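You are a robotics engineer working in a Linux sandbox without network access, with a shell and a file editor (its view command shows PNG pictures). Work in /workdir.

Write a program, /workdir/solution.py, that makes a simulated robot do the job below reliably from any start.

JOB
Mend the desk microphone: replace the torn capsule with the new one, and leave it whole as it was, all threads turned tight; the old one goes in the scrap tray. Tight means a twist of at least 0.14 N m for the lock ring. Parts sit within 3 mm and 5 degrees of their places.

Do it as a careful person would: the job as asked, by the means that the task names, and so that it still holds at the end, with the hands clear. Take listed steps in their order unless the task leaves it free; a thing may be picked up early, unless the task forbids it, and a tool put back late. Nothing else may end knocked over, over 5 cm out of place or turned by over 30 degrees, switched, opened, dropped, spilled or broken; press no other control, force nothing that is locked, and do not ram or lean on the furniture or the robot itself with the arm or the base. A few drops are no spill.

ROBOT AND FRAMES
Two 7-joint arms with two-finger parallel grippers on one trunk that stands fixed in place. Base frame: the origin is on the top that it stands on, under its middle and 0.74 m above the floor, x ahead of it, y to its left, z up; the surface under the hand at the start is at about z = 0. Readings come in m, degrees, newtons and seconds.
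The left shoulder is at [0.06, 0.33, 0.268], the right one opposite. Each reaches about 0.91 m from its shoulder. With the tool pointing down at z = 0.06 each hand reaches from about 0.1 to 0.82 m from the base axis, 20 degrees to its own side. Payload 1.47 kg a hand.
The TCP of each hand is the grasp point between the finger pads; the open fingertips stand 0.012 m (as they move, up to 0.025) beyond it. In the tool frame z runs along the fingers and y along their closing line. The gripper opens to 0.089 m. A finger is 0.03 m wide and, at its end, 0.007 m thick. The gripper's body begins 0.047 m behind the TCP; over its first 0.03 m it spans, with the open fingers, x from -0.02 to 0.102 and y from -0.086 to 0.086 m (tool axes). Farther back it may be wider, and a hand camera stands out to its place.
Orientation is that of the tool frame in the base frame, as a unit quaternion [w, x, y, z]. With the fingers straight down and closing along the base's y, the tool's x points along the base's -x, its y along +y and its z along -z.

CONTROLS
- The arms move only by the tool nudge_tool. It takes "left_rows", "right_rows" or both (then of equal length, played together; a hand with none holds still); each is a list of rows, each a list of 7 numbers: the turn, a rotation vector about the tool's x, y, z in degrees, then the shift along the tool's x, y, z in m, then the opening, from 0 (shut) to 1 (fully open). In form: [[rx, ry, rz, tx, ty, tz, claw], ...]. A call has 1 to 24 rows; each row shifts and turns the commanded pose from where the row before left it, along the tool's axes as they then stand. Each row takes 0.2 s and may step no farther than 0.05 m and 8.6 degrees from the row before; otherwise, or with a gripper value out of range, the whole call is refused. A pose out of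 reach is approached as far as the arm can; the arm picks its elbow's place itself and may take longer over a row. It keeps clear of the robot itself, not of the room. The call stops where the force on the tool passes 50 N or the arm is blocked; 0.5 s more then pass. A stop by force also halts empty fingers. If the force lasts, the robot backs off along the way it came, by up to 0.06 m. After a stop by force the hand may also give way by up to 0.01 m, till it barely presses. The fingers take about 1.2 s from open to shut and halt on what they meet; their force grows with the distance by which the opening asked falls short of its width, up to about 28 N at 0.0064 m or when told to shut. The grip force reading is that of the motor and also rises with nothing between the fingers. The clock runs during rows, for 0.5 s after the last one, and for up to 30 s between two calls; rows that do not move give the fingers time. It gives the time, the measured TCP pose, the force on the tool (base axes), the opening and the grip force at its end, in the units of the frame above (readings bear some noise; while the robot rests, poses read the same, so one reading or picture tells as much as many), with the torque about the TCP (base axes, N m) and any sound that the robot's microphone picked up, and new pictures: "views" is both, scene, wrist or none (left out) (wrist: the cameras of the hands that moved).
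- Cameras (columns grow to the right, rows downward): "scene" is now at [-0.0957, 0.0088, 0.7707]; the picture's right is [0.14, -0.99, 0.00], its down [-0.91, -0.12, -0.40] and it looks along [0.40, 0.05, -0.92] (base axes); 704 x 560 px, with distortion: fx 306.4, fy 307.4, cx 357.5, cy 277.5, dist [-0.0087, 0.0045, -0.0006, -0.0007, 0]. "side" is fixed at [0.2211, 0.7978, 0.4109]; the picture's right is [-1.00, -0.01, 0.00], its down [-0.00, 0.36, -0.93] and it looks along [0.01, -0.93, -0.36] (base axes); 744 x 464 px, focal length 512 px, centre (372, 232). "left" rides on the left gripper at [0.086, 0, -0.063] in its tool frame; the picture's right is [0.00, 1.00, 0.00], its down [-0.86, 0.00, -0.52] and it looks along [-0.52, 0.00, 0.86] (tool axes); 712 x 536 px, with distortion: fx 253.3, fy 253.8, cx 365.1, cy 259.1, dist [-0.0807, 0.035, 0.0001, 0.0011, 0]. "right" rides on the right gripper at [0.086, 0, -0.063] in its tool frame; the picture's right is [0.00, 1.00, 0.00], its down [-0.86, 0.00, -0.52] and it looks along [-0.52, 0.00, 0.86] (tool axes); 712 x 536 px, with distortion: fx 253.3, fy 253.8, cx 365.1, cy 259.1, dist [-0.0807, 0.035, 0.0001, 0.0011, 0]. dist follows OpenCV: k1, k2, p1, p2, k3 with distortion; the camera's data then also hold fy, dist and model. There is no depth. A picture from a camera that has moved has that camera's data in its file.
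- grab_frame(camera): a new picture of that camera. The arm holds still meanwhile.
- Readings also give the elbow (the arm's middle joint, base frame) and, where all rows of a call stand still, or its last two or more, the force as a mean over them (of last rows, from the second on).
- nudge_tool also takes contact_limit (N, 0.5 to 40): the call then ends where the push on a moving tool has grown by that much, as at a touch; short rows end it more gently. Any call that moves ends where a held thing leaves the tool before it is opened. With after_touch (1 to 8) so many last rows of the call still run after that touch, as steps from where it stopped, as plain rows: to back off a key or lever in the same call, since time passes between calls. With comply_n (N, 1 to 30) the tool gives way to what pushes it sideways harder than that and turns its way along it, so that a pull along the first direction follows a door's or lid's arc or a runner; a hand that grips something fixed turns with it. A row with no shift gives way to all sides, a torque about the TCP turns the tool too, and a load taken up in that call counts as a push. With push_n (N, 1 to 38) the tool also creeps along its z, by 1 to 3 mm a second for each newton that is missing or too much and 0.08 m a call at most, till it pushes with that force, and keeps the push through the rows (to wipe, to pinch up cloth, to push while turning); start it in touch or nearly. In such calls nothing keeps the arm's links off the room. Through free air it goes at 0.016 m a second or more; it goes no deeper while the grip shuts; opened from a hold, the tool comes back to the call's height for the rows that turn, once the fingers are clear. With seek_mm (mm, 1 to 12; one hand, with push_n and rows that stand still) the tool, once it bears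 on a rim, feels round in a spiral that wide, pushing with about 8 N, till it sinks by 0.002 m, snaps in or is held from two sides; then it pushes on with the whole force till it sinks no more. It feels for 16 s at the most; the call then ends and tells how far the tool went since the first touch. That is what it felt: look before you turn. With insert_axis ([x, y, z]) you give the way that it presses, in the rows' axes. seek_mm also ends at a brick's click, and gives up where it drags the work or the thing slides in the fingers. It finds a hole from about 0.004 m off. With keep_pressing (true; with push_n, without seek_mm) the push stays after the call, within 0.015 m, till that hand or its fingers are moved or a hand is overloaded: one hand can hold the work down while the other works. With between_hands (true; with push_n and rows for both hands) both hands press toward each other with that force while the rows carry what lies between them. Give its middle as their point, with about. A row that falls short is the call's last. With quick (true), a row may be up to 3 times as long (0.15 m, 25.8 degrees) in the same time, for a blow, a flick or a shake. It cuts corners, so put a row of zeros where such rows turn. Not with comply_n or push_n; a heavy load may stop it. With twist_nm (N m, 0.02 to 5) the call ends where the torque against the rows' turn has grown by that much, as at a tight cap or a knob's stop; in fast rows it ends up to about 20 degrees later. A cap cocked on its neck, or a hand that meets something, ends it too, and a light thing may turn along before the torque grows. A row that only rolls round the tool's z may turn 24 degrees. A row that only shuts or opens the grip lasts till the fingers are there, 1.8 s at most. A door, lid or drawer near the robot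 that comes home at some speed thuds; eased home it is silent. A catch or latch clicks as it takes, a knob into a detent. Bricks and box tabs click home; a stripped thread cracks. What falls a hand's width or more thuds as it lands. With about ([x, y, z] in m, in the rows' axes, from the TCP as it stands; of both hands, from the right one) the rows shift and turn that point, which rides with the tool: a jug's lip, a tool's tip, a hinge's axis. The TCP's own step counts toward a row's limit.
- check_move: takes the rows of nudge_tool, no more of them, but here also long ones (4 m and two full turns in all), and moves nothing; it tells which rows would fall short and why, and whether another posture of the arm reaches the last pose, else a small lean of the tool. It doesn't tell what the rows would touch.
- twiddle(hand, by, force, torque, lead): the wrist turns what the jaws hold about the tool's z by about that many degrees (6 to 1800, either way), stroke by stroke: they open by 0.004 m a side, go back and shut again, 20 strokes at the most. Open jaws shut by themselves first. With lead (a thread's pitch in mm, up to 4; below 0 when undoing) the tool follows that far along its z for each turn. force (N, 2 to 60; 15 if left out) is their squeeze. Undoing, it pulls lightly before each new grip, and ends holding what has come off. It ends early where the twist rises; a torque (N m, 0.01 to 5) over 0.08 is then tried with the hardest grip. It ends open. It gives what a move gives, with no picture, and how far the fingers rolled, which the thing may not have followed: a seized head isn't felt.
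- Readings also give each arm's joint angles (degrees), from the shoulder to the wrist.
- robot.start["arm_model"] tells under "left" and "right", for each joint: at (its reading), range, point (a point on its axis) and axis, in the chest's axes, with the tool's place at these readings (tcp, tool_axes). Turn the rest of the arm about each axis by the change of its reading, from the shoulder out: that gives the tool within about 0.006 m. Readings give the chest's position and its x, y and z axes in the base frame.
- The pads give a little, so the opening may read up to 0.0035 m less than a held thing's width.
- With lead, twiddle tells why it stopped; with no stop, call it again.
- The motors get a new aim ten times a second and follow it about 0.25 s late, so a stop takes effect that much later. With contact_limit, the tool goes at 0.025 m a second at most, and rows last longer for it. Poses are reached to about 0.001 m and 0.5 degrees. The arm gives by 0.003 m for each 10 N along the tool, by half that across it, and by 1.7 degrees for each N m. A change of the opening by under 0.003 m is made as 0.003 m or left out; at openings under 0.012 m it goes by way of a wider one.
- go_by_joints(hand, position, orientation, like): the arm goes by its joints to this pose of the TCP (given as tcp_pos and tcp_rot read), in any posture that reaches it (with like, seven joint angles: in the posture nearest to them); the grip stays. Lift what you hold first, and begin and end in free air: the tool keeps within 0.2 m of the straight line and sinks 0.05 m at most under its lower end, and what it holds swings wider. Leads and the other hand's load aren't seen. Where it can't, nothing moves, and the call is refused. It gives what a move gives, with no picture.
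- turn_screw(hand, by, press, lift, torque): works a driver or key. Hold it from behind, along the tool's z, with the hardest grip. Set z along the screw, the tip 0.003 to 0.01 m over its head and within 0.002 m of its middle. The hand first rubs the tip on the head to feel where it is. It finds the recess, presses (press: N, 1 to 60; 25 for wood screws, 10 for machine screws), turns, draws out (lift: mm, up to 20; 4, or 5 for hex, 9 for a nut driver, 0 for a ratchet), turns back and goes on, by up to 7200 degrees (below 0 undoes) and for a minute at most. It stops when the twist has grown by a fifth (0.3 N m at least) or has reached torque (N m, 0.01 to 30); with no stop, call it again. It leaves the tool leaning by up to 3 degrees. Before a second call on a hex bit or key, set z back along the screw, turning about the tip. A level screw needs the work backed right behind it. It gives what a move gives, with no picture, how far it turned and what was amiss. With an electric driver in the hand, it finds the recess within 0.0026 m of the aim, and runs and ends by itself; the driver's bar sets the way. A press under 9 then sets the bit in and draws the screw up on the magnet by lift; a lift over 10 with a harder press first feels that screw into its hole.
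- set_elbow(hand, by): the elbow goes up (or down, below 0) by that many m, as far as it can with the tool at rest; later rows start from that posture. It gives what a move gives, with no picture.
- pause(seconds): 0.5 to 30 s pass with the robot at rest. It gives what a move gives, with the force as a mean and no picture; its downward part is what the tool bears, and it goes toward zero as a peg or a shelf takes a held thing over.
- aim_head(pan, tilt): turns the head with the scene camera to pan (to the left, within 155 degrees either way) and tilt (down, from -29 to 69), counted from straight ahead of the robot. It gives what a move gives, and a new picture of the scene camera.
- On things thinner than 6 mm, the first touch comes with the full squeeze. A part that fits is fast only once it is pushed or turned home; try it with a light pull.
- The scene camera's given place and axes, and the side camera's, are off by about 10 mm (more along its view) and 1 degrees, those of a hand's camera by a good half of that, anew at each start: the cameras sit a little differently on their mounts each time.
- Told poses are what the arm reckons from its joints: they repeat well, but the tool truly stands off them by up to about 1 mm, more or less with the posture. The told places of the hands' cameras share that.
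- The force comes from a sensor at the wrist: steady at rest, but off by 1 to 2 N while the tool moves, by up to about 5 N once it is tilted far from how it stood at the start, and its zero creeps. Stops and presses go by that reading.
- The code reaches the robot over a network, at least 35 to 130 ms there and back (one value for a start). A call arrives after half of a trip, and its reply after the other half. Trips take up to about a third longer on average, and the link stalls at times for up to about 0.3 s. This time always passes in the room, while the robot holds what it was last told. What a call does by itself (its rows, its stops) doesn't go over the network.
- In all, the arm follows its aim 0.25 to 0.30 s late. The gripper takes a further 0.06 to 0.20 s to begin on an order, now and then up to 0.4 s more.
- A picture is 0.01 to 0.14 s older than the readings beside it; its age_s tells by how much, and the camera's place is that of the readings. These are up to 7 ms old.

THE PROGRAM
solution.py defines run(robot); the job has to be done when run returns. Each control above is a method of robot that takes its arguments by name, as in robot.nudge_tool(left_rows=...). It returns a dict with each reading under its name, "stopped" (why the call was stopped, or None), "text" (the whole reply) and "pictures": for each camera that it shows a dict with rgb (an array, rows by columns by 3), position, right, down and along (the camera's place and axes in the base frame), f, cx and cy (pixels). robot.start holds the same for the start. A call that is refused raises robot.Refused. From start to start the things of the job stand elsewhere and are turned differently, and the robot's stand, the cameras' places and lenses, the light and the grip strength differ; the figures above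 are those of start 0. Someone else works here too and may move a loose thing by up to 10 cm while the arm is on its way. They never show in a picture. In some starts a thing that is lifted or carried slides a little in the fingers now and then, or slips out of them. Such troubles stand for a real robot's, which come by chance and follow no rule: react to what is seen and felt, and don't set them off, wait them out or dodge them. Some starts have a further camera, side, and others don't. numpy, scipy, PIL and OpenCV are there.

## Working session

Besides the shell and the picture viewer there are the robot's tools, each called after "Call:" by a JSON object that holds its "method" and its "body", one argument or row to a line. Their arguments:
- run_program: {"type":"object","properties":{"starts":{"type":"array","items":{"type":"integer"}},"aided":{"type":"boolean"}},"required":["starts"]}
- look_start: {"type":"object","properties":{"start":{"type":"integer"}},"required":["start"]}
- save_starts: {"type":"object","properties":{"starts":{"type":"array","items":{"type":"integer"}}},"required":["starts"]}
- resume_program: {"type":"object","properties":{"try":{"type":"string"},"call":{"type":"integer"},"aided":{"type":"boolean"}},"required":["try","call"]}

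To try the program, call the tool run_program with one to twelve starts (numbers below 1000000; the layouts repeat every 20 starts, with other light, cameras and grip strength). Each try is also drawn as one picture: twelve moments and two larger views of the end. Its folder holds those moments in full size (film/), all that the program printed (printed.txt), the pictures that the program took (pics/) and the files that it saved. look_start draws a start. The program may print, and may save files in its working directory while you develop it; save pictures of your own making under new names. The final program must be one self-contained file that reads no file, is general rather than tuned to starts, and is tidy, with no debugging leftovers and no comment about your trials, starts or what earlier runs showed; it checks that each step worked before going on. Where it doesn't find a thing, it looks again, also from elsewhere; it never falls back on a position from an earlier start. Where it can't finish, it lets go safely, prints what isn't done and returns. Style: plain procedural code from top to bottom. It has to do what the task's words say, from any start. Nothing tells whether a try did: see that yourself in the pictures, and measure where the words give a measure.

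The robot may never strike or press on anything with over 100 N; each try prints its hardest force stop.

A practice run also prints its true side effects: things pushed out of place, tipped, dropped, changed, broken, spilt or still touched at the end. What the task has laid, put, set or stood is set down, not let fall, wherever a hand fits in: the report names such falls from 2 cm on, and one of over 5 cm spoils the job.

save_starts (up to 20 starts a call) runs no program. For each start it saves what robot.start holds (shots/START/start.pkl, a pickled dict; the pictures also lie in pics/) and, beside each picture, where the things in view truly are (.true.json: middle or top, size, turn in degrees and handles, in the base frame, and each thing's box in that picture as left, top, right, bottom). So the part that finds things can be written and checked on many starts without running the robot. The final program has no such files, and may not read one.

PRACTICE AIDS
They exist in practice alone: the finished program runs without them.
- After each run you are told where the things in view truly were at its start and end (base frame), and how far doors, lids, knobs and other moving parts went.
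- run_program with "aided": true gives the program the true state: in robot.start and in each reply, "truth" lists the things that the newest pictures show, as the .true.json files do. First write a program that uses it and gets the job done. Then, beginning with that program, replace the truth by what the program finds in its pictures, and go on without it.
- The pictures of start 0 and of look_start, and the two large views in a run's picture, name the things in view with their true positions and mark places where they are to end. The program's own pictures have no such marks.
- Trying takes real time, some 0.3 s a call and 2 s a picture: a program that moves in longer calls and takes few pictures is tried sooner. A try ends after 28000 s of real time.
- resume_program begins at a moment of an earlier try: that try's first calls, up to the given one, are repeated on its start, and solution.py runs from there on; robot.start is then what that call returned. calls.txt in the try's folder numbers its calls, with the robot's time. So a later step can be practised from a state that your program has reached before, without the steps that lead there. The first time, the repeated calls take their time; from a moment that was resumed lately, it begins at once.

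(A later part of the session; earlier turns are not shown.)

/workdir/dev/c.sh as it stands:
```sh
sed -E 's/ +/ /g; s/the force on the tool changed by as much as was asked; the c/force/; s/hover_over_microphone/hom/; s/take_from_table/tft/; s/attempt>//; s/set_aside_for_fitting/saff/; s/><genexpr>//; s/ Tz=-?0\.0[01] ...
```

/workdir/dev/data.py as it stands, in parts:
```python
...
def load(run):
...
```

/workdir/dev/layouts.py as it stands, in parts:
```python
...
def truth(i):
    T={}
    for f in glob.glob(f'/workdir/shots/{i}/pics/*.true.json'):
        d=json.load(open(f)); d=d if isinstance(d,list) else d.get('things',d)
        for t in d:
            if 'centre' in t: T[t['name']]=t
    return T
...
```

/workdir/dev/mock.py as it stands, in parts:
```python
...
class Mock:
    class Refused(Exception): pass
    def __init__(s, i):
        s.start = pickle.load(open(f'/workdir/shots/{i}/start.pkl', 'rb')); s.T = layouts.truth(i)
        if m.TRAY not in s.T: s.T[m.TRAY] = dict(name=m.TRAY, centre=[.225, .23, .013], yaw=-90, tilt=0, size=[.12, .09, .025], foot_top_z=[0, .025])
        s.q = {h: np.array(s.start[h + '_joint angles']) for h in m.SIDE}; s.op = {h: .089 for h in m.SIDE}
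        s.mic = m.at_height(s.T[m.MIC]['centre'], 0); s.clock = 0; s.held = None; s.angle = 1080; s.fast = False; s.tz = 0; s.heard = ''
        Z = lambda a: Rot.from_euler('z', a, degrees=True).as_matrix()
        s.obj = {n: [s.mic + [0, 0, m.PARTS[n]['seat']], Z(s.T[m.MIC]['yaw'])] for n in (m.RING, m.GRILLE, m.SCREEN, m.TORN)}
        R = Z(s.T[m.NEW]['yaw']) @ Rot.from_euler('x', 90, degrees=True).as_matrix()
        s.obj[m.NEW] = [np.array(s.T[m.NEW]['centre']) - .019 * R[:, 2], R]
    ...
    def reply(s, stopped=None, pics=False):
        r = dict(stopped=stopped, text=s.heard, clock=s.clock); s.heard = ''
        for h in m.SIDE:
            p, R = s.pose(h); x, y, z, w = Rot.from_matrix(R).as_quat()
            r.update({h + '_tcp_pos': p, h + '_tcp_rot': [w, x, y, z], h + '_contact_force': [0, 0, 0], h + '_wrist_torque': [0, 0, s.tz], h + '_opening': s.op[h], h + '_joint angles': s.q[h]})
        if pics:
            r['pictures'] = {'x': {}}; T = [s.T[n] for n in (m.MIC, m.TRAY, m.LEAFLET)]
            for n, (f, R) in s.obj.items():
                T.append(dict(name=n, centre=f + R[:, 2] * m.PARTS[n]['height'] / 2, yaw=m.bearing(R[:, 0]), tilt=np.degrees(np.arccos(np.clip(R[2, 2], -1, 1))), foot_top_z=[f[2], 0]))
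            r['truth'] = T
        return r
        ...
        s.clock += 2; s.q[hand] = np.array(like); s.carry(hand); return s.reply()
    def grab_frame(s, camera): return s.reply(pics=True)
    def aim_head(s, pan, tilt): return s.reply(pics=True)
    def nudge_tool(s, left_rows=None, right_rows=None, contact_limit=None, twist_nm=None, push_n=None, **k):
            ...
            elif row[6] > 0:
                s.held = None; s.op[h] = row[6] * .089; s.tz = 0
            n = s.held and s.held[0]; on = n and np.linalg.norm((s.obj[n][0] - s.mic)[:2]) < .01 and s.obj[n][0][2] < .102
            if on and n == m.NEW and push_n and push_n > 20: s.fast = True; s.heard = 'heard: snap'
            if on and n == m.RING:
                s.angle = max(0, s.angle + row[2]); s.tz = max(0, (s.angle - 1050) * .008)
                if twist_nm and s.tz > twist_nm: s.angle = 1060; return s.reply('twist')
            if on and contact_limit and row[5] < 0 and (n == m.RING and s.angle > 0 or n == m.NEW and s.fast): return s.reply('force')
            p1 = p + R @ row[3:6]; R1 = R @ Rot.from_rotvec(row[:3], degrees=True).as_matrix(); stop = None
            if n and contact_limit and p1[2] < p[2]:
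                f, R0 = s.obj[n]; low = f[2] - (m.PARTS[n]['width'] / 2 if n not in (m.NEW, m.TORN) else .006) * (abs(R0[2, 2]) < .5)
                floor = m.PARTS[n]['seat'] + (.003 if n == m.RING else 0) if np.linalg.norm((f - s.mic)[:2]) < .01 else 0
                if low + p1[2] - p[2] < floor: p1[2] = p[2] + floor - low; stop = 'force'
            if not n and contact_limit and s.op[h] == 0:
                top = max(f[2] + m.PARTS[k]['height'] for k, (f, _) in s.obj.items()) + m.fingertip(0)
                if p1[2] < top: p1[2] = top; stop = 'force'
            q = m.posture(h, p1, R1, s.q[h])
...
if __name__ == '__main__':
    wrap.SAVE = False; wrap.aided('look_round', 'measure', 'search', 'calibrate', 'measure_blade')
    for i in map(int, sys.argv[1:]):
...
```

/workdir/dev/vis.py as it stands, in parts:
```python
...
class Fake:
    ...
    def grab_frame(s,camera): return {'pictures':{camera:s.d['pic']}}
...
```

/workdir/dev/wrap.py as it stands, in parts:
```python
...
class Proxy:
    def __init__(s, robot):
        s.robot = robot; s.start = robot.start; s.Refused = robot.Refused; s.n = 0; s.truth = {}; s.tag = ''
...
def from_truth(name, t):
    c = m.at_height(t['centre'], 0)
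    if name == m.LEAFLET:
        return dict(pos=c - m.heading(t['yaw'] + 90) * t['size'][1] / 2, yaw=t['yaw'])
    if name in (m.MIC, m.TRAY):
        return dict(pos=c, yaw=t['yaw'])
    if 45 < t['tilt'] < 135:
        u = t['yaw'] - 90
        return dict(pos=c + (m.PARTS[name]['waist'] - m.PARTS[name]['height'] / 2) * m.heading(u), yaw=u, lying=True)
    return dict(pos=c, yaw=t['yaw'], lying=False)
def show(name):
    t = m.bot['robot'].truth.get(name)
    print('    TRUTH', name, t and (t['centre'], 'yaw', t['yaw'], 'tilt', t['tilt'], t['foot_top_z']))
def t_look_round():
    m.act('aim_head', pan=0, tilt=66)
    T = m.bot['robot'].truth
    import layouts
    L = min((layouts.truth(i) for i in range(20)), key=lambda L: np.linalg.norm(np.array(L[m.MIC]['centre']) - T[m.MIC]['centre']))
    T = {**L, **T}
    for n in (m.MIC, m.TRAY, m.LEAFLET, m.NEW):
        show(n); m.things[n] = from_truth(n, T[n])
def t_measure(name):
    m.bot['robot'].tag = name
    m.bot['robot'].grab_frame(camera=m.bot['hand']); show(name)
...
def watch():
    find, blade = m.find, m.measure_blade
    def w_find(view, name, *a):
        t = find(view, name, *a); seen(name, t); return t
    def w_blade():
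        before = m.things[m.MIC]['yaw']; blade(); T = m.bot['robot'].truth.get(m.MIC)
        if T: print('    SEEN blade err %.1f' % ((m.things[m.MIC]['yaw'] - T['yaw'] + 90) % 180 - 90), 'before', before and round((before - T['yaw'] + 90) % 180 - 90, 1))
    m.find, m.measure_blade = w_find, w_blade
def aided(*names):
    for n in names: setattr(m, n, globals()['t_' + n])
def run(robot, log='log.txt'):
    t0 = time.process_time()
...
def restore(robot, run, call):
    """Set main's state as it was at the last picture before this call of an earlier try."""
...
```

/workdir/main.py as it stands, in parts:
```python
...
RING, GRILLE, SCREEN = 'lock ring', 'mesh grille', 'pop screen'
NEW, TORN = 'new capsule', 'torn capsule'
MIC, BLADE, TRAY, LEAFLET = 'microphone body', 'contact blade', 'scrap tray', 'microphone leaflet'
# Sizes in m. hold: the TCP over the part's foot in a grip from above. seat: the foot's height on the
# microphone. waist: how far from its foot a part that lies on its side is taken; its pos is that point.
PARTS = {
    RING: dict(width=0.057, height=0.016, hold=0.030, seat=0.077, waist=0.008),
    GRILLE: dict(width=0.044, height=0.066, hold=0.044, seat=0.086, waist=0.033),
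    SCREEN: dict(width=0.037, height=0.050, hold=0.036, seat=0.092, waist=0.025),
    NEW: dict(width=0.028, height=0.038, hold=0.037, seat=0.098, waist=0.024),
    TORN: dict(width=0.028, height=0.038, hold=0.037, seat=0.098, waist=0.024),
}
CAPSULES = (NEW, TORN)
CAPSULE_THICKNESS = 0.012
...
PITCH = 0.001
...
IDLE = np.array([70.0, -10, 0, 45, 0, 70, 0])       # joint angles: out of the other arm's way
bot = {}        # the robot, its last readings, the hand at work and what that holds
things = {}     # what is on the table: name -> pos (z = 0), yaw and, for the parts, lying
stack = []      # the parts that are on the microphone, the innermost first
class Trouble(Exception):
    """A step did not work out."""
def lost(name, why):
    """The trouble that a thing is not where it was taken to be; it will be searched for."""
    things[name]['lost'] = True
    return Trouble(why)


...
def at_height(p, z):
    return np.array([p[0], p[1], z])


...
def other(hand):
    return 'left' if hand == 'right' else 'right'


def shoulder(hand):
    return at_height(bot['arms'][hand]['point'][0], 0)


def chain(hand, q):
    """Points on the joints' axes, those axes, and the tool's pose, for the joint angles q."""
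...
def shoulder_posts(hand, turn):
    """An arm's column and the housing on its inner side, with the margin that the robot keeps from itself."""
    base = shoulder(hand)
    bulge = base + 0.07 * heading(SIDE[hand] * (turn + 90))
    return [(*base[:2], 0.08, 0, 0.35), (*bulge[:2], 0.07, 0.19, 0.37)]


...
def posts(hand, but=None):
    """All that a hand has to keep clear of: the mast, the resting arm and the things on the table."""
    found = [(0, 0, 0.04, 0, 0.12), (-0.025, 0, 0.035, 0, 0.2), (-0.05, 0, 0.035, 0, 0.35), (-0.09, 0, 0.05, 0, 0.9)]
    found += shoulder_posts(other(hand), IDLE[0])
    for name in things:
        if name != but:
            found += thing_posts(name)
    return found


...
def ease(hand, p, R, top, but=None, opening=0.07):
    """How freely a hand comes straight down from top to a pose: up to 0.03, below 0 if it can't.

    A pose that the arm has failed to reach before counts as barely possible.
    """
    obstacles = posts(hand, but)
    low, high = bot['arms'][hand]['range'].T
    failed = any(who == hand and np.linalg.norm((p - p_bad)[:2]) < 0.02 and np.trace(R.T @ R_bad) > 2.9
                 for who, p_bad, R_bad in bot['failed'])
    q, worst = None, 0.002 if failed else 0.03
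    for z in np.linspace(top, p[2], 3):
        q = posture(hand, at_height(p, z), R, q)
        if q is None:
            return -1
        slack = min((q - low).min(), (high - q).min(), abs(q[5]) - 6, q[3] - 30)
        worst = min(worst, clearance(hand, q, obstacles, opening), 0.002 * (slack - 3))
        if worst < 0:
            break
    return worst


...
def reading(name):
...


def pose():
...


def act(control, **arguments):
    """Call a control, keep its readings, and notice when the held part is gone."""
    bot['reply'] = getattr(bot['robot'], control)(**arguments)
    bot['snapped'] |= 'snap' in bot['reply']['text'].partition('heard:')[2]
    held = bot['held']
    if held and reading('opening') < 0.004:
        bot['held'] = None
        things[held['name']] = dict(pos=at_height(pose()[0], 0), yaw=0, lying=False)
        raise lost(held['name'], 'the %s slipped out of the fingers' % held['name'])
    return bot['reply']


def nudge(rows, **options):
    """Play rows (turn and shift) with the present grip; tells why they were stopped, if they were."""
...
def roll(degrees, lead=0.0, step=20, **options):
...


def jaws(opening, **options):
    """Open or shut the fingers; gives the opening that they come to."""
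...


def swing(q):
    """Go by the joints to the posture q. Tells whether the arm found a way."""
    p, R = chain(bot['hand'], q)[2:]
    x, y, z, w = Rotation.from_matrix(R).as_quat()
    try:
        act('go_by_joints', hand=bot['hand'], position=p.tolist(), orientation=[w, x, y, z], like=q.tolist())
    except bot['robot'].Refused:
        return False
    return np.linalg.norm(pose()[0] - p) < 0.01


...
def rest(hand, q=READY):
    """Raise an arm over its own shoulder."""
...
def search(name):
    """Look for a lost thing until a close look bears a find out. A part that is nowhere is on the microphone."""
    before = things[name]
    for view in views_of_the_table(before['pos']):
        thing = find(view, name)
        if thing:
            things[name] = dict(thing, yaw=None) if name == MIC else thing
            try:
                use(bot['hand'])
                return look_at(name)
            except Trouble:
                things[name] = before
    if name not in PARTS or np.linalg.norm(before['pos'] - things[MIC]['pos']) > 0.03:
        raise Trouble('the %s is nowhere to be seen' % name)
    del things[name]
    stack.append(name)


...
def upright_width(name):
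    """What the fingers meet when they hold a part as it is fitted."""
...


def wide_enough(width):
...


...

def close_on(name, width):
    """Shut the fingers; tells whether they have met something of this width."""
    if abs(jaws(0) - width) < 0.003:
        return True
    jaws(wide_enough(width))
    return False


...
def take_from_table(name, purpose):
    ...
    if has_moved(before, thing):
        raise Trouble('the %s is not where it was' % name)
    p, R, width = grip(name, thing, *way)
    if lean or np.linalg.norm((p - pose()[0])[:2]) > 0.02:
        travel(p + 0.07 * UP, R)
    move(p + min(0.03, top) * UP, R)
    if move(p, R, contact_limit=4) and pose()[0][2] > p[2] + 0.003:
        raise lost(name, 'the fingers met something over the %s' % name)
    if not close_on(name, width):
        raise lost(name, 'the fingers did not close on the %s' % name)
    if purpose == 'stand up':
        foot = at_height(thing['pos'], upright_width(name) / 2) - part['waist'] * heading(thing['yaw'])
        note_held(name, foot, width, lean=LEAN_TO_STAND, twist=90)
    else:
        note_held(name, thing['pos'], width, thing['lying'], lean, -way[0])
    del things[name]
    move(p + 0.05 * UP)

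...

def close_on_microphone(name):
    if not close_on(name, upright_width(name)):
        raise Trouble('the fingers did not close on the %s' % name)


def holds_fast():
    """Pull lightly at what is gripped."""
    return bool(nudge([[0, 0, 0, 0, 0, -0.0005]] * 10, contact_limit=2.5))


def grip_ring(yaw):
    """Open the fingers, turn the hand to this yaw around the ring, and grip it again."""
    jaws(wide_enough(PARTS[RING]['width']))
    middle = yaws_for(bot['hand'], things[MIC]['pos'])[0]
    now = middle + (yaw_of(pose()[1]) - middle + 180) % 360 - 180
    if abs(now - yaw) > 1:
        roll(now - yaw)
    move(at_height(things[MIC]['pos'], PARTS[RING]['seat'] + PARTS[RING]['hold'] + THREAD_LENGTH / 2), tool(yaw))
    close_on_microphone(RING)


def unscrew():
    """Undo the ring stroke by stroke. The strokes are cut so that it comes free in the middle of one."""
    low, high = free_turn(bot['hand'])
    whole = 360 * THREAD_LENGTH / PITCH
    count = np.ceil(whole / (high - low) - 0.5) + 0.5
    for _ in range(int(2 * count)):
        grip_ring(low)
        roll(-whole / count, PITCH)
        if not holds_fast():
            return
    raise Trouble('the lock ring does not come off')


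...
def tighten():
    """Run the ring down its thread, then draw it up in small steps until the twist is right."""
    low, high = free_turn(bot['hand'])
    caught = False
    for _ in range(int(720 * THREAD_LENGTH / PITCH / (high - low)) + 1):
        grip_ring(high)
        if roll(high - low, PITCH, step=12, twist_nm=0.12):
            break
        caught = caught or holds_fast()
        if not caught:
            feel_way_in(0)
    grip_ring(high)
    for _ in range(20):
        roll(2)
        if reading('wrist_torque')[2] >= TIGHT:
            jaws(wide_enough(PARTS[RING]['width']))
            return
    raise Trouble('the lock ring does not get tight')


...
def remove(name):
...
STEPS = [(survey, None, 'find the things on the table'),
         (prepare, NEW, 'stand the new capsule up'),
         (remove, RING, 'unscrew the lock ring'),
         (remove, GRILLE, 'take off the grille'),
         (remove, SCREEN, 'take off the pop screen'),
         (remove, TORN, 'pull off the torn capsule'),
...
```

```bash
cd /workdir && python3 - <<'E'
import sys; sys.path.insert(0,'dev')
import layouts, numpy as np
for i in range(20):
    T=layouts.truth(i)
    print(i, ' | '.join(f"{n.split()[-1][:4]} {np.round(T[n]['centre'][:2],2)} y{T[n]['yaw']:.0f}" for n in ('microphone body','new capsule','scrap tray','microphone leaflet') if n in T))
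print(T.keys())
E
```

```text
0 body [0.21 0.07] y-37 | caps [ 0.26 -0.27] y-11 | tray [0.22 0.28] y-90 | leaf [0.45 0.07] y-82
1 body [0.24 0.01] y-142 | caps [ 0.18 -0.16] y-166 | tray [0.22 0.28] y-90 | leaf [0.45 0.05] y-89
2 body [ 0.18 -0.  ] y-118 | caps [ 0.23 -0.3 ] y43 | tray [0.28 0.23] y-90 | leaf [0.55 0.06] y-93
3 body [ 0.17 -0.06] y-146 | caps [ 0.2  -0.21] y-33 | tray [0.22 0.33] y-90 | leaf [0.45 0.04] y-89
4 body [ 0.2  -0.14] y-103 | caps [0.19 0.08] y-43 | tray [0.28 0.18] y-90 | leaf [ 0.55 -0.13] y-107
5 body [0.29 0.09] y-120 | caps [ 0.17 -0.25] y-134 | tray [0.22 0.33] y-90 | leaf [0.51 0.1 ] y-90
6 body [ 0.16 -0.04] y-61 | caps [ 0.22 -0.17] y-156 | tray [0.22 0.18] y-90 | leaf [ 0.49 -0.17] y-73
7 body [0.27 0.1 ] y-75 | caps [ 0.13 -0.19] y-175 | tray [0.28 0.38] y-90 | leaf [0.48 0.14] y-90
8 body [0.07 0.16] y-137 | caps [ 0.14 -0.  ] y-58 | tray [0.22 0.43] y-90 | leaf [0.47 0.05] y-99
9 body [ 0.21 -0.03] y-153 | caps [ 0.26 -0.24] y148 | tray [0.28 0.18] y-90 | leaf [ 0.55 -0.22] y-87
10 body [ 0.14 -0.15] y-137 | caps [ 0.29 -0.05] y-36 | leaf [0.46 0.01] y-81
11 body [ 0.36 -0.02] y-106 | caps [ 0.16 -0.08] y33 | tray [0.16 0.05] y18 | leaf [0.59 0.05] y-94
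12 body [0.05 0.17] y-72 | caps [0.27 0.08] y-116 | tray [0.28 0.19] y67 | leaf [0.5  0.09] y-94
13 body [ 0.16 -0.07] y-100 | caps [ 0.29 -0.32] y-130 | tray [0.28 0.18] y-90 | leaf [ 0.54 -0.16] y-78
14 body [0.14 0.12] y-60 | caps [ 0.38 -0.06] y1 | tray [0.22 0.38] y-90 | leaf [0.45 0.25] y-108
15 body [ 0.24 -0.02] y-143 | caps [ 0.12 -0.21] y-144 | tray [0.22 0.23] y-90 | leaf [0.51 0.08] y-90
16 body [ 0.21 -0.12] y-13 | caps [ 0.25 -0.24] y-19 | tray [0.22 0.23] y-90 | leaf [0.47 0.06] y-83
17 body [ 0.32 -0.03] y-40 | caps [0.17 0.08] y118 | tray [0.28 0.23] y-90 | leaf [0.61 0.03] y-90
18 body [0.26 0.06] y-118 | caps [ 0.29 -0.16] y-155 | tray [0.22 0.33] y-90 | leaf [0.5  0.12] y-92
19 body [ 0.33 -0.05] y-79 | caps [ 0.08 -0.13] y-89 | tray [0.22 0.13] y-90 | leaf [ 0.55 -0.09] y-93
dict_keys(['microphone body', 'mesh grille', 'new capsule', 'lock ring', 'microphone leaflet', 'scrap tray'])
```

```bash
cd /workdir && grep -h -E "REFUSED" runs/031_start48/log.txt | head -8 | cut -c1-420; cat solution.py; cat runs/033_start48/printed.txt | cut -c1-300 | tail -30
```

```text
186 REFUSED go_by_joints attempt>scrap>look_at>fly_over>travel><genexpr>>swing it found no way there; nothing moved
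200 REFUSED go_by_joints attempt>scrap>look_at>fly_over>travel><genexpr>>swing it found no way there; nothing moved
215 REFUSED go_by_joints attempt>scrap>look_at>fly_over>travel><genexpr>>swing it found no way there; nothing moved
230 REFUSED go_by_joints attempt>scrap>look_at>fly_over>travel><genexpr>>swing it found no way there; nothing moved
245 REFUSED go_by_joints attempt>scrap>look_at>fly_over>travel><genexpr>>swing it found no way there; nothing moved
260 REFUSED go_by_joints attempt>scrap>look_at>fly_over>travel><genexpr>>swing it found no way there; nothing moved
275 REFUSED go_by_joints attempt>scrap>look_at>fly_over>travel><genexpr>>swing it found no way there; nothing moved
import sys; sys.path.insert(0,'/workdir/dev'); import wrap, numpy as np
m = wrap.m
def run(robot):
    wrap.SAVE = False
    if robot.start['left_tcp_pos'][2] < .2:
        P = wrap.restore(robot, '031_start50', 42); th = m.things.pop(m.NEW)
        m.bot['fitter'] = 'left'
        m.note_held(m.NEW, m.at_height(th['pos'], .056) - .024 * m.heading(th['yaw']), .028, lean=35, twist=90)
        job = m.set_aside_for_fitting
    else:
        P = wrap.restore(robot, '031_start48', 185); m.stack[:] = []
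        m.note_held(m.TORN, m.pose()[0] - .037 * m.UP, .012); job = lambda: m.look_at(m.TRAY)
    swing = m.swing
    def probe(q):
        if swing(q): return True
        h = m.bot['hand']; q0 = m.reading('joint angles')
        for t in np.linspace(0, 1, 7):
            pts, _, p, R = m.chain(h, q0 + t * (q - q0)); print('  path', p.round(3), 'elbow', pts[3].round(2), 'wrist', pts[5].round(2))
        for t in np.linspace(0, 1, 7)[1:]:
            print('hop', round(t, 2), swing(q0 + t * (q - q0)))
        raise SystemExit
    m.swing = probe
    try: job()
    except SystemExit: pass
186 REFUSED go_by_joints look_at>fly_over>travel><genexpr>>swing it found no way there; nothing moved from [ 80.3 -16.4   2.3 118.9   1.3  77.4  65.9] to [78.6 47.3 -0.  35.7  0.  96.9 90. ]
  path [0.106 0.063 0.319] elbow [ 0.05 -0.36  0.56] wrist [ 0.1  -0.01  0.57]
  path [0.119 0.116 0.339] elbow [ 0.06 -0.31  0.56] wrist [0.11 0.04 0.59]
  path [0.133 0.167 0.35 ] elbow [ 0.07 -0.25  0.56] wrist [0.13 0.09 0.6 ]
  path [0.148 0.214 0.351] elbow [ 0.08 -0.2   0.54] wrist [0.14 0.14 0.6 ]
  path [0.163 0.255 0.342] elbow [ 0.09 -0.16  0.51] wrist [0.15 0.18 0.59]
  path [0.178 0.289 0.324] elbow [ 0.1  -0.12  0.47] wrist [0.17 0.21 0.57]
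  path [0.19  0.315 0.3  ] elbow [ 0.11 -0.08  0.43] wrist [0.18 0.24 0.55]
187 [285] r fly_over>travel><genexpr>>swing  p=[0.1187 0.116  0.3392] y=-168 F=[-1.0, 0.0, -0.1] Tz=-0.01 op=0.0121  
hop 0.17 True
188 [286] r fly_over>travel><genexpr>>swing  p=[0.133  0.1669 0.3504] y=-173 F=[-0.6, -0.1, -0.4] Tz=0.0 op=0.0121  
hop 0.33 True
189 [287] r fly_over>travel><genexpr>>swing  p=[0.1486 0.2137 0.3508] y=-177 F=[-0.7, -0.2, -0.1] Tz=0.0 op=0.0121  
hop 0.5 True
190 [288] r fly_over>travel><genexpr>>swing  p=[0.1635 0.2551 0.3421] y=178 F=[-1.0, -0.2, 0.1] Tz=0.0 op=0.0121  
hop 0.67 True
191 REFUSED go_by_joints look_at>fly_over>travel><genexpr>>swing it found no way there; nothing moved from [77.7 26.   2.9 63.5 -0.3 90.3 82.3] to [78.9 36.7  0.4 49.6  0.2 93.6 86. ]
hop 0.83 False
192 REFUSED go_by_joints look_at>fly_over>travel><genexpr>>swing it found no way there; nothing moved from [77.7 26.   2.9 63.5 -0.3 90.3 82.3] to [78.6 47.3 -0.  35.7  0.  96.9 90. ]
hop 1.0 False
```

```bash
cd /workdir && cat > solution.py <<'E'
import sys; sys.path.insert(0,'/workdir/dev'); import wrap, numpy as np
m = wrap.m
def check(robot, q):
    h = m.bot['hand']; p, R = m.chain(h, q)[2:]; p0, R0 = m.pose()
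    turn = m.Rotation.from_matrix(R0.T @ R).as_rotvec(degrees=True)
    rows = [[*map(float, turn / 8), *map(float, R0.T @ (p - p0) / 8), 0.0]] * 8
    print(robot.check_move(**{h + '_rows': rows})['text'][:900])
def run(robot):
    wrap.SAVE = False
    P = wrap.restore(robot, '031_start48', 185); m.stack[:] = []
    print(robot.start['left_joint angles'], robot.start['left_elbow'], robot.start['left_tcp_pos'])
    q0 = m.reading('joint angles'); q = np.array([78.6, 47.3, 0, 35.7, 0, 96.9, 90.])
    for t in (.33, .67): print(m.swing(q0 + t * (q - q0)))
    check(robot, q)
    robot.grab_frame(camera='side') if 'side' in robot.start.get('pictures', {}) else None
    robot.grab_frame(camera='scene')
    for name, qq in dict(a=[79, 36.7, 0, 49.6, 0, 93.6, 0], b=[70, 36.7, 0, 49.6, 0, 93.6, 86], c=[60, 47, 0, 36, 0, 97, 86], d=[70, 47, 0, 36, 0, 97, 86], e=[74, 47, 0, 36, 0, 97, 86], f=[77, 47, 0, 36, 0, 97, 86]).items():
        print(name, m.chain('right', np.array(qq, float))[2].round(3), m.swing(np.array(qq, float)))
E
```

```text
(no output)
```

Call:
{"method": "resume_program", "body": {
  "try": "031_start48",
  "call": 185
}}

```text
start 48: the program ran to its end; ended at 293 s after 10 calls; force stops 0; side effects: cm capsule torn is still touched; picture: runs/034_start48/film.png
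truly, at the start (base frame, m): microphone body middle [0.074, 0.164, 0.053], turned -137.0 degrees; mesh grille middle [0.074, 0.164, 0.119], turned -137.0 degrees; new capsule middle [0.136, -0.003, 0.007], turned -58.0 degrees; lock ring middle [0.074, 0.164, 0.085], turned -137.0 degrees; scrap tray top [0.225, 0.43, 0.003], turned -90.0 degrees; microphone leaflet middle [0.471, 0.047, 0.133], turned -99.0 degrees; scrap tray middle [0.225, 0.43, 0.013], turned -90.0 degrees; silica gel box middle [0.295, 0.77, 0.03], turned -99.0 degrees
truly, at the end (base frame, m): microphone body middle [0.074, 0.164, 0.053], turned -136.0 degrees; pop screen middle [0.109, 0.029, 0.025], turned -102.0 degrees; mesh grille middle [0.26, 0.209, 0.033], turned -65.0 degrees; new capsule middle [0.201, 0.03, 0.019], turned -21.0 degrees; lock ring middle [0.2, 0.12, 0.008], turned 103.0 degrees; torn capsule middle [0.207, 0.31, 0.283], turned 171.0 degrees; scrap tray top [0.225, 0.43, 0.003], turned -90.0 degrees; scrap tray middle [0.225, 0.43, 0.013], turned -90.0 degrees; microphone leaflet middle [0.471, 0.047, 0.133], turned -99.0 degrees
[66.2, -9.9, 2.4, 44.9, 1.5, 70.3, -0.3] [0.0579, 0.328, 0.566] [0.1941, -0.0385, 0.8991]
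186 [285] r swing  p=[0.1323 0.1662 0.3499] y=-173 F=[-0.7, 0.2, -0.3] Tz=0.0 op=0.0121  
True
187 [286] r swing  p=[0.1634 0.2556 0.342 ] y=178 F=[-0.8, 0.0, -0.4] Tz=0.0 op=0.0121  
True
right hand would fall short: row 5, 6, 7, 8 (row 5: the arm would meet the other arm; short by 0.007 m and 1.0 degrees; no clear posture reaches the last pose from here; it does with the tool turned by [15.0, -3.0, 0.0] degrees about the base axes)
188 REFUSED go_by_joints swing it found no way there; nothing moved from [77.8 26.3  2.9 63.1 -0.7 90.5 82.4] to [79.  36.7  0.  49.6  0.  93.6  0. ]
a [0.18  0.289 0.324] False
189 [289] r swing  p=[0.2749 0.2628 0.3244] y=164 F=[-0.7, 0.2, 0.0] Tz=0.0 op=0.0121  
b [0.276 0.263 0.324] True
190 [290] r swing  p=[0.3877 0.2387 0.3017] y=154 F=[-0.9, 0.2, -0.1] Tz=0.0 op=0.0121  
c [0.388 0.239 0.301] True
191 [291] r swing  p=[0.2826 0.2876 0.301 ] y=164 F=[-0.8, 1.0, -0.5] Tz=0.0 op=0.0121  
d [0.285 0.287 0.301] True
192 [292] r swing  p=[0.2413 0.3016 0.3011] y=168 F=[-0.9, 0.1, -0.1] Tz=-0.01 op=0.0121  
e [0.241 0.301 0.301] True
193 [293] r swing  p=[0.2082 0.31   0.3008] y=171 F=[-0.7, -0.2, 0.0] Tz=0.0 op=0.0121  
f [0.208 0.31  0.301] True
```

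```bash
cd /workdir && cp main.py dev/main_v2.py && python3 - <<'E'
s=open('main.py').read()
def rep(a,b,n=1):
    global s
    assert s.count(a)==n,(s.count(a),a)
    s=s.replace(a,b)
rep("""    found += shoulder_posts(other(hand), IDLE[0])
""","""    found += shoulder_posts(other(hand), IDLE[0]) + [(*shoulder(other(hand))[:2], 0.085, 0.35, 0.62)]
""")
rep("""np.linalg.norm((p - p_bad)[:2]) < 0.02 and np.trace(R.T @ R_bad) > 2.9""","""np.linalg.norm((p - p_bad)[:2]) < 0.04 and np.trace(R.T @ R_bad) > 2.5""")
rep('''def act(control, **arguments):
    """Call a control, keep its readings, and notice when the held part is gone."""
    bot['reply'] = getattr(bot['robot'], control)(**arguments)
    bot['snapped'] |= 'snap' in bot['reply']['text'].partition('heard:')[2]
    held = bot['held']
    if held and reading('opening') < 0.004:
        bot['held'] = None
        things[held['name']] = dict(pos=at_height(pose()[0], 0), yaw=0, lying=False)
        raise lost(held['name'], 'the %s slipped out of the fingers' % held['name'])
    return bot['reply']
''','''def check_hold():
    """Notice when the held part is gone. Over the microphone it has most likely fallen onto that."""
    held = bot['held']
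    if not held or reading('opening') > held['width'] - 0.004:
        return
    bot['reply'] = bot['robot'].pause(seconds=1.5)
    held['width'] = float(reading('opening'))
    if held['width'] > 0.004:
        return
    name, below = held['name'], at_height(pose()[0], 0)
    bot['held'] = None
    if np.linalg.norm(below - things[MIC]['pos']) < 0.02:
        stack.append(name)
    else:
        things[name] = dict(pos=below, yaw=0, lying=False, lost=True)
    raise Trouble('the %s slipped out of the fingers' % name)


def act(control, **arguments):
    """Call a control and keep its readings."""
    reply = bot['reply'] = getattr(bot['robot'], control)(**arguments)
    bot['snapped'] |= 'snap' in reply['text'].partition('heard:')[2]
    check_hold()
    return reply
''')
rep('''def swing(q):
    """Go by the joints to the posture q. Tells whether the arm found a way."""''','''def swing(q, halvings=3):
    """Go by the joints to the posture q, in shorter hops if need be. Tells whether the arm found a way."""''')
rep('''    except bot['robot'].Refused:
        return False
''','''    except bot['robot'].Refused:
        return halvings > 0 and swing((reading('joint angles') + q) / 2, halvings - 1) and swing(q, halvings - 1)
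''')
rep('''def close_on(name, width):
    """Shut the fingers; tells whether they have met something of this width."""
    if abs(jaws(0) - width) < 0.003:
        return True
    jaws(wide_enough(width))
    return False
''','''def close_on(width):
    """Shut the fingers. Gives 0 if they meet this width; else they open again, and it gives the difference."""
    difference = jaws(0) - width
    if abs(difference) < 0.003:
        return 0
    jaws(wide_enough(width))
    return difference
''')
rep("""    if not close_on(name, width):
""","""    if close_on(width):
""")
rep('''def close_on_microphone(name):
    if not close_on(name, upright_width(name)):
        raise Trouble('the fingers did not close on the %s' % name)


def holds_fast():
    """Pull lightly at what is gripped."""
    return bool(nudge([[0, 0, 0, 0, 0, -0.0005]] * 10, contact_limit=2.5))
''','''def close_on_microphone(name):
    difference = close_on(upright_width(name))
    if difference < 0:
        stack.remove(name)
        things[name] = dict(pos=things[MIC]['pos'], yaw=0, lying=False)
        raise lost(name, 'the %s is not on the microphone' % name)
    if difference > 0:
        raise Trouble('the fingers did not close on the %s' % name)


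def ring_holds():
    """Draw the gripped ring up by 4 mm. If its thread holds, the arm gives instead, at about 9 N."""
    before = reading('contact_force')[2]
    nudge([[0, 0, 0, 0, 0, -0.002]] * 2 + [[0] * 6] * 2)
    if before - reading('contact_force')[2] < 4.5:
        return False
    nudge([[0, 0, 0, 0, 0, 0.004]])
    return True


def turn_ring(degrees, **options):
    """Turn the gripped ring along its thread. That draws the hand round the true axis, which is noted."""
    before = pose()[0]
    stopped = roll(degrees, PITCH, **options)
    things[MIC]['pos'] = at_height((before + pose()[0]) / 2, 0)
    return stopped
''')
rep('''    for _ in range(int(2 * count)):
        grip_ring(low)
        roll(-whole / count, PITCH)
        if not holds_fast():
            return
''','''    for stroke in range(int(count) + 3):
        grip_ring(low)
        if stroke == 0 and not ring_holds():
            return
        turn_ring(-whole / count)
        if not ring_holds():
            return
''')
rep('''    if not holds_fast():
        raise Trouble('the new capsule has not gone home')''','''    if not nudge([[0, 0, 0, 0, 0, -0.0005]] * 10, contact_limit=2.5):
        raise Trouble('the new capsule has not gone home')''')
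rep('''        if roll(high - low, PITCH, step=12, twist_nm=0.12):
            break
        caught = caught or holds_fast()''','''        if turn_ring(high - low, step=12, twist_nm=0.12):
            break
        caught = caught or ring_holds()''')
open('main.py','w').write(s)
E
grep -n "holds_fast\|close_on(" main.py; grep -n -E "tighten" runs/031_start53/log.txt | sh dev/c.sh 170 | tail -32
```

```text
834:def close_on(width):
873:    if close_on(width):
1008:    difference = close_on(upright_width(name))
249:240 [390] r fit>tighten>grip_ring>jaws p=[ 0.1651 -0.0721 0.1089] y=-112 op=0.0772 
250:241 [392] r fit>tighten>grip_ring>roll p=[ 0.1653 -0.0722 0.1089] y=38 op=0.0772 
251:242 [393] r fit>tighten>grip_ring>move p=[ 0.1653 -0.073 0.109 ] y=38 op=0.0772 
253:244 [400] r fit>tighten>roll twist_nm=0.12 p=[ 0.1646 -0.0726 0.1085] y=110 F=[-3.3, 4.5, -0.2] Tz=0.03 op=0.0568 
254:245 [401] r fit>tighten>roll twist_nm=0.12 p=[ 0.1646 -0.0726 0.1085] y=98 F=[-3.0, 4.0, 0.3] Tz=0.03 op=0.0568 
255:246 [402] r fit>tighten>holds_fast contact_limit=2.5 p=[ 0.1646 -0.0726 0.1085] y=98 F=[0.5, 1.3, 0.2] Tz=-0.03 op=0.0568 STOP force 
256:247 [404] r fit>tighten>grip_ring>jaws p=[ 0.1656 -0.0735 0.1082] y=98 op=0.0768 
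257:248 [407] r fit>tighten>grip_ring>roll p=[ 0.1657 -0.0735 0.1081] y=38 op=0.0772 
258:249 [408] r fit>tighten>grip_ring>move p=[ 0.1648 -0.0737 0.1086] y=37 F=[1.1, 0.6, -0.1] op=0.0772 
260:251 [415] r fit>tighten>roll twist_nm=0.12 p=[ 0.1647 -0.0735 0.1083] y=109 Tz=-0.02 op=0.0559 
261:252 [416] r fit>tighten>roll twist_nm=0.12 p=[ 0.1646 -0.0735 0.1082] y=97 op=0.0559 
262:253 [417] r fit>tighten>grip_ring>jaws p=[ 0.1646 -0.0735 0.1082] y=98 op=0.0772 
263:254 [421] r fit>tighten>grip_ring>roll p=[ 0.1648 -0.074 0.1082] y=38 op=0.0772 
264:255 [422] r fit>tighten>grip_ring>move p=[ 0.166 -0.0738 0.1095] y=38 op=0.0772 
266:257 [430] r fit>tighten>roll twist_nm=0.12 p=[ 0.1646 -0.0724 0.1093] y=109 F=[-3.5, 4.1, 0.1] Tz=0.03 op=0.0568 
267:258 [430] r fit>tighten>roll twist_nm=0.12 p=[ 0.1647 -0.0723 0.1093] y=97 F=[-3.1, 4.0, 0.0] Tz=0.03 op=0.0568 
268:259 [432] r fit>tighten>grip_ring>jaws p=[ 0.1646 -0.0723 0.1092] y=97 op=0.0768 
269:260 [436] r fit>tighten>grip_ring>roll p=[ 0.1654 -0.0734 0.1089] y=38 op=0.0768 
270:261 [437] r fit>tighten>grip_ring>move p=[ 0.1653 -0.0732 0.1089] y=38 op=0.0768 
272:263 [442] r fit>tighten>roll twist_nm=0.12 p=[ 0.1647 -0.0731 0.1089] y=-127 Tz=-0.17 op=0.0568 STOP the torque grew by the amount asked; the commanded pose is n 
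273:264 [444] r fit>tighten>grip_ring>jaws p=[ 0.1647 -0.0731 0.1089] y=-127 op=0.0768 
274:265 [446] r fit>tighten>grip_ring>roll p=[ 0.1645 -0.073 0.1089] y=38 op=0.0768 
275:266 [447] r fit>tighten>grip_ring>move p=[ 0.1656 -0.074 0.1088] y=38 op=0.0768 
277:268 [450] r fit>tighten>roll p=[ 0.1647 -0.0729 0.1093] y=36 F=[-3.2, 2.0, 1.7] Tz=0.18 op=0.0559 
278:269 [450] r fit>tighten>roll p=[ 0.1647 -0.0729 0.1093] y=34 F=[-2.7, 1.6, 1.7] Tz=0.2 op=0.0559 
279:270 [451] r fit>tighten>roll p=[ 0.1647 -0.0729 0.1092] y=32 F=[-2.5, 1.7, 1.7] Tz=0.21 op=0.0559 
280:271 [453] r fit>tighten>jaws p=[ 0.1647 -0.0728 0.1092] y=32 op=0.0772 
```

```bash
cd /workdir && python3 - <<'E'
s=open('main.py').read()
def rep(a,b,n=1):
    global s
    assert s.count(a)==n,(s.count(a),a)
    s=s.replace(a,b)
rep('''# microphone. waist: how far from its foot a part that lies on its side is taken; its pos is that point.
PARTS = {
    RING: dict(width=0.057, height=0.016, hold=0.030, seat=0.077, waist=0.008),
    GRILLE: dict(width=0.044, height=0.066, hold=0.044, seat=0.086, waist=0.033),
    SCREEN: dict(width=0.037, height=0.050, hold=0.036, seat=0.092, waist=0.025),
    NEW: dict(width=0.028, height=0.038, hold=0.037, seat=0.098, waist=0.024),
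    TORN: dict(width=0.028, height=0.038, hold=0.037, seat=0.098, waist=0.024),
''','''# microphone. waist: how far from its foot a part that lies on its side is taken; its pos is that point.
# layer: how many parts go onto the microphone before it.
PARTS = {
    RING: dict(width=0.057, height=0.016, hold=0.030, seat=0.077, waist=0.008, layer=3),
    GRILLE: dict(width=0.044, height=0.066, hold=0.044, seat=0.086, waist=0.033, layer=2),
    SCREEN: dict(width=0.037, height=0.050, hold=0.036, seat=0.092, waist=0.025, layer=1),
    NEW: dict(width=0.028, height=0.038, hold=0.037, seat=0.098, waist=0.024, layer=0),
    TORN: dict(width=0.028, height=0.038, hold=0.037, seat=0.098, waist=0.024, layer=0),
''')
rep('''def check_hold():
    """Notice when the held part is gone. Over the microphone it has most likely fallen onto that."""
''','''def may_be_on_microphone(name, place):
    """Whether a part that was last over this place can have fallen onto its seat."""
    return name in PARTS and PARTS[name]['layer'] == len(stack) and np.linalg.norm(place - things[MIC]['pos']) < 0.02


def check_hold():
    """Notice when the held part is gone."""
''')
rep('''    if np.linalg.norm(below - things[MIC]['pos']) < 0.02:
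''','''    if may_be_on_microphone(name, below):
''')
rep('''    if name not in PARTS or np.linalg.norm(before['pos'] - things[MIC]['pos']) > 0.03:
''','''    if not may_be_on_microphone(name, before['pos']):
''')
open('main.py','w').write(s)

s=open('dev/wrap.py').read()
rep("return dict(pos=c, yaw=t['yaw'])","return dict(pos=c, yaw=t['yaw'], lying=False)")
rep("def t_look_round():\n","def t_survey(_):\n")
rep("    for n in names: setattr(m, n, globals()['t_' + n])","    for n in names: setattr(m, n, globals()['t_' + n])\n    m.STEPS[0] = (m.survey, *m.STEPS[0][1:])")
rep("""    T = {**L, **T}
""","""    T = {**L, **T}
    for hand in m.SIDE: m.rest(hand)
""")
rep("""        show(n); m.things[n] = from_truth(n, T[n])
""","""        show(n); m.things[n] = from_truth(n, T[n])
    m.things[m.MIC]['yaw'] = None
""")
open('dev/wrap.py','w').write(s)

s=open('dev/mock.py').read()
rep("h + '_contact_force': [0, 0, 0]","h + '_contact_force': [0, 0, s.fz]")
rep("s.tz = 0; s.heard = ''\n        Z","s.tz = 0; s.fz = 0; s.heard = ''\n        Z")
rep("    def grab_frame(s","    def pause(s, seconds): return s.reply()\n    def grab_frame(s")
rep("            p1 = p + R @ row[3:6];","            if on and n == m.RING and s.angle > 0 and (row[5] < -.0015 or row[5] > .003) and not contact_limit: s.fz = -9 * (row[5] < 0); continue\n            p1 = p + R @ row[3:6];")
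rep("'look_round'","'survey'")
rep("    def __init__(s, i):\n        s.start = pickle.load(open(f'/workdir/shots/{i}/start.pkl', 'rb')); s.T = layouts.truth(i)","    def __init__(s, i):\n        s.start = pickle.load(open(f'/workdir/shots/{i % 20}/start.pkl', 'rb')); s.T = layouts.truth(i % 20)")
open('dev/mock.py','w').write(s)
E
time python3 dev/mock.py $(seq 0 19) 2>&1 | cut -c1-200
```

```text
0 The microphone is mended.
END calls 263 clock 381 cpu 5
1 The microphone is mended.
END calls 268 clock 392 cpu 5
2 The microphone is mended.
END calls 261 clock 381 cpu 5
3 The microphone is mended.
END calls 265 clock 382 cpu 7
4 The microphone is mended.
END calls 267 clock 385 cpu 5
5 The microphone is mended.
END calls 285 clock 417 cpu 5
6 The microphone is mended.
END calls 264 clock 381 cpu 6
7 The microphone is mended.
END calls 269 clock 390 cpu 5
8 The microphone is mended.
END calls 339 clock 463 cpu 6
9 The microphone is mended.
END calls 267 clock 387 cpu 4
10 The microphone is mended.
END calls 265 clock 384 cpu 4
11 The microphone is mended.
END calls 265 clock 384 cpu 4
12 The microphone is mended.
END calls 412 clock 532 cpu 5
13 The microphone is mended.
END calls 266 clock 387 cpu 5
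14 The microphone is mended.
END calls 252 clock 370 cpu 5
15 The microphone is mended.
END calls 279 clock 402 cpu 7
16 The microphone is mended.
END calls 263 clock 382 cpu 5
17 The microphone is mended.
END calls 250 clock 367 cpu 4
18 The microphone is mended.
END calls 260 clock 380 cpu 5
19 The microphone is mended.
END calls 263 clock 381 cpu 6
real	1m45.614s
user	1m45.231s
sys	0m0.211s
```

```bash
cd /workdir && cp main.py solution.py && cat > dev/sol_dev.py <<'E'
import sys; sys.path.insert(0,'/workdir/dev'); import wrap
wrap.watch(); wrap.m.pull_capsule = wrap.pull_capsule; run = wrap.run
E
```

```text
(no output)
```

Call:
{"method": "run_program", "body": {
  "starts": [55,56]
}}

```text
start 55: the program ran to its end; ended at 459 s after 282 calls; force stops 0; side effects: none; picture: runs/035_start55/film.png
truly, at the start (base frame, m): microphone body middle [0.241, -0.019, 0.053], turned -143.0 degrees; mesh grille middle [0.241, -0.019, 0.119], turned -143.0 degrees; new capsule middle [0.12, -0.21, 0.007], turned -144.0 degrees; lock ring middle [0.241, -0.019, 0.085], turned -143.0 degrees; scrap tray top [0.225, 0.23, 0.003], turned -90.0 degrees; microphone leaflet middle [0.506, 0.084, 0.133], turned -90.0 degrees; scrap tray middle [0.225, 0.23, 0.013], turned -90.0 degrees
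truly, at the end (base frame, m): microphone body middle [0.24, -0.02, 0.053], turned -142.0 degrees; mesh grille middle [0.24, -0.02, 0.119], turned -141.0 degrees; new capsule middle [0.24, -0.02, 0.117], turned 39.0 degrees; lock ring middle [0.24, -0.02, 0.085], turned -154.0 degrees; torn capsule middle [0.226, 0.23, 0.023], turned -106.0 degrees; scrap tray top [0.225, 0.231, 0.003], turned -90.0 degrees
The microphone is mended.

start 56: the program ran to its end; ended at 484 s after 261 calls; force stops 0; side effects: none; picture: runs/035_start56/film.png
truly, at the start (base frame, m): microphone body middle [0.211, -0.118, 0.053], turned -13.0 degrees; mesh grille middle [0.211, -0.118, 0.119], turned -13.0 degrees; new capsule middle [0.253, -0.245, 0.007], turned -19.0 degrees; lock ring middle [0.211, -0.118, 0.085], turned -13.0 degrees; scrap tray top [0.225, 0.23, 0.003], turned -90.0 degrees; microphone leaflet middle [0.469, 0.056, 0.133], turned -83.0 degrees; lint free wipes box middle [0.295, -0.63, 0.03], turned -81.0 degrees
truly, at the end (base frame, m): microphone body middle [0.209, -0.12, 0.053], turned -11.0 degrees; mesh grille middle [0.21, -0.121, 0.119], turned -11.0 degrees; new capsule middle [0.209, -0.12, 0.117], turned -11.0 degrees; lock ring middle [0.209, -0.12, 0.085], turned 25.0 degrees; torn capsule middle [0.227, 0.227, 0.023], turned 74.0 degrees; scrap tray top [0.225, 0.231, 0.003], turned -90.0 degrees
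The microphone is mended.
```

View /workdir/runs/035_start56/film.png

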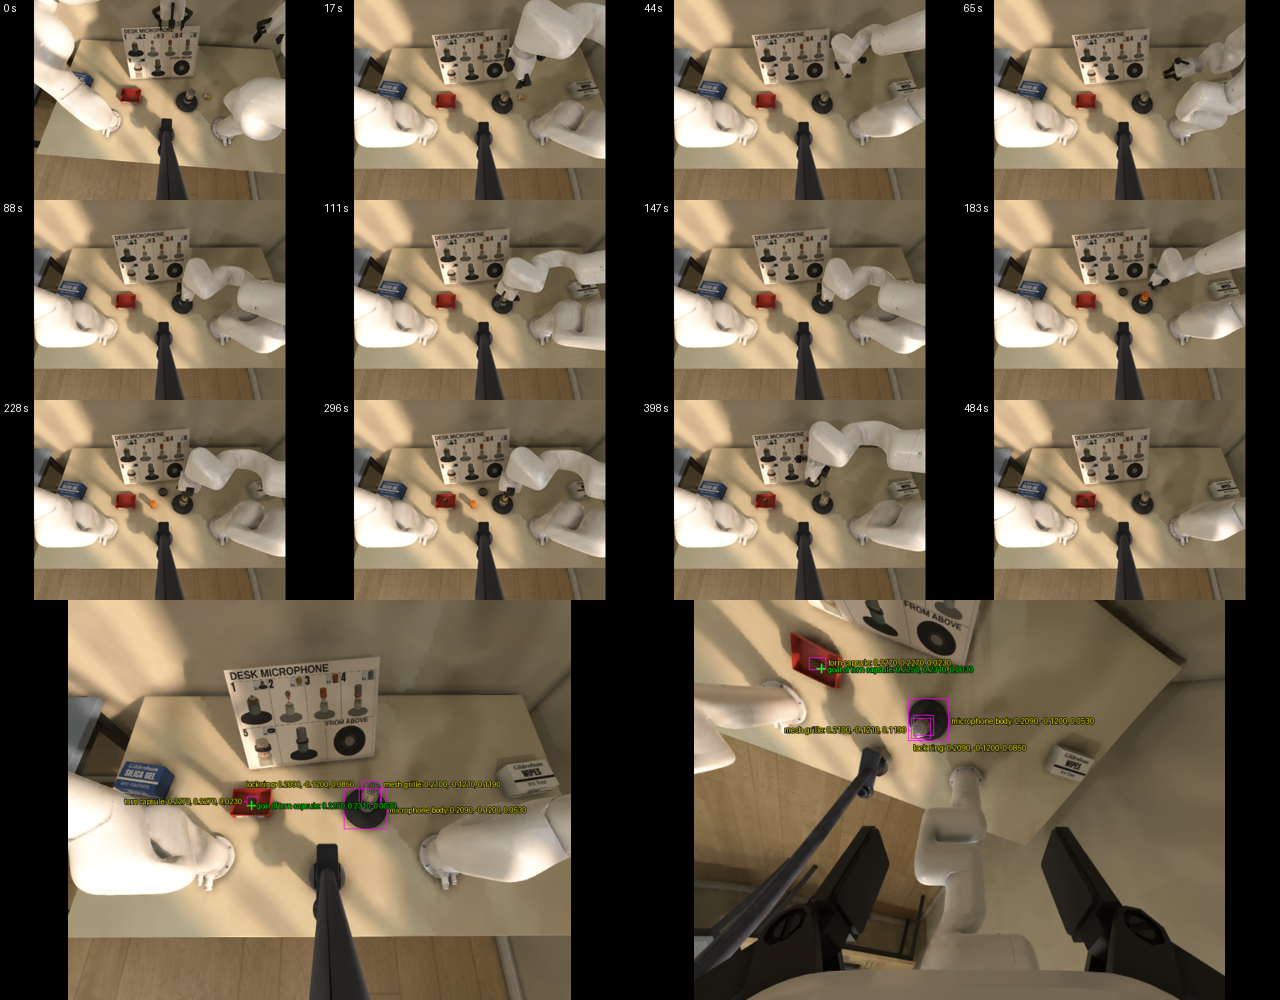

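```bash
cd /workdir; ls runs/035_start56 runs/035_start56/film; tail -25 runs/035_start56/calls.txt | cut -c1-200
```

```text
runs/035_start56:
calls.txt
film
film.png
pics
printed.txt
solution.py

runs/035_start56/film:
00_0s.png
01_17s.png
02_44s.png
03_65s.png
04_88s.png
05_111s.png
06_147s.png
07_183s.png
08_228s.png
09_296s.png
10_398s.png
11_484s.png
237 434.2 s nudge_tool
238 439.7 s nudge_tool
239 440.6 s nudge_tool
240 442.3 s nudge_tool
241 446.2 s nudge_tool
242 447.0 s nudge_tool
243 449.2 s nudge_tool
244 455.1 s nudge_tool
245 455.9 s nudge_tool
246 457.4 s nudge_tool
247 461.2 s nudge_tool
248 462.1 s nudge_tool
249 464.1 s nudge_tool
250 467.8 s nudge_tool
251 469.0 s nudge_tool
252 471.5 s nudge_tool
253 472.3 s nudge_tool
254 474.5 s nudge_tool
255 475.4 s nudge_tool
256 476.2 s nudge_tool
257 477.1 s nudge_tool
258 478.3 s nudge_tool
259 479.6 s nudge_tool
260 480.8 s nudge_tool
261 484.1 s go_by_joints
```

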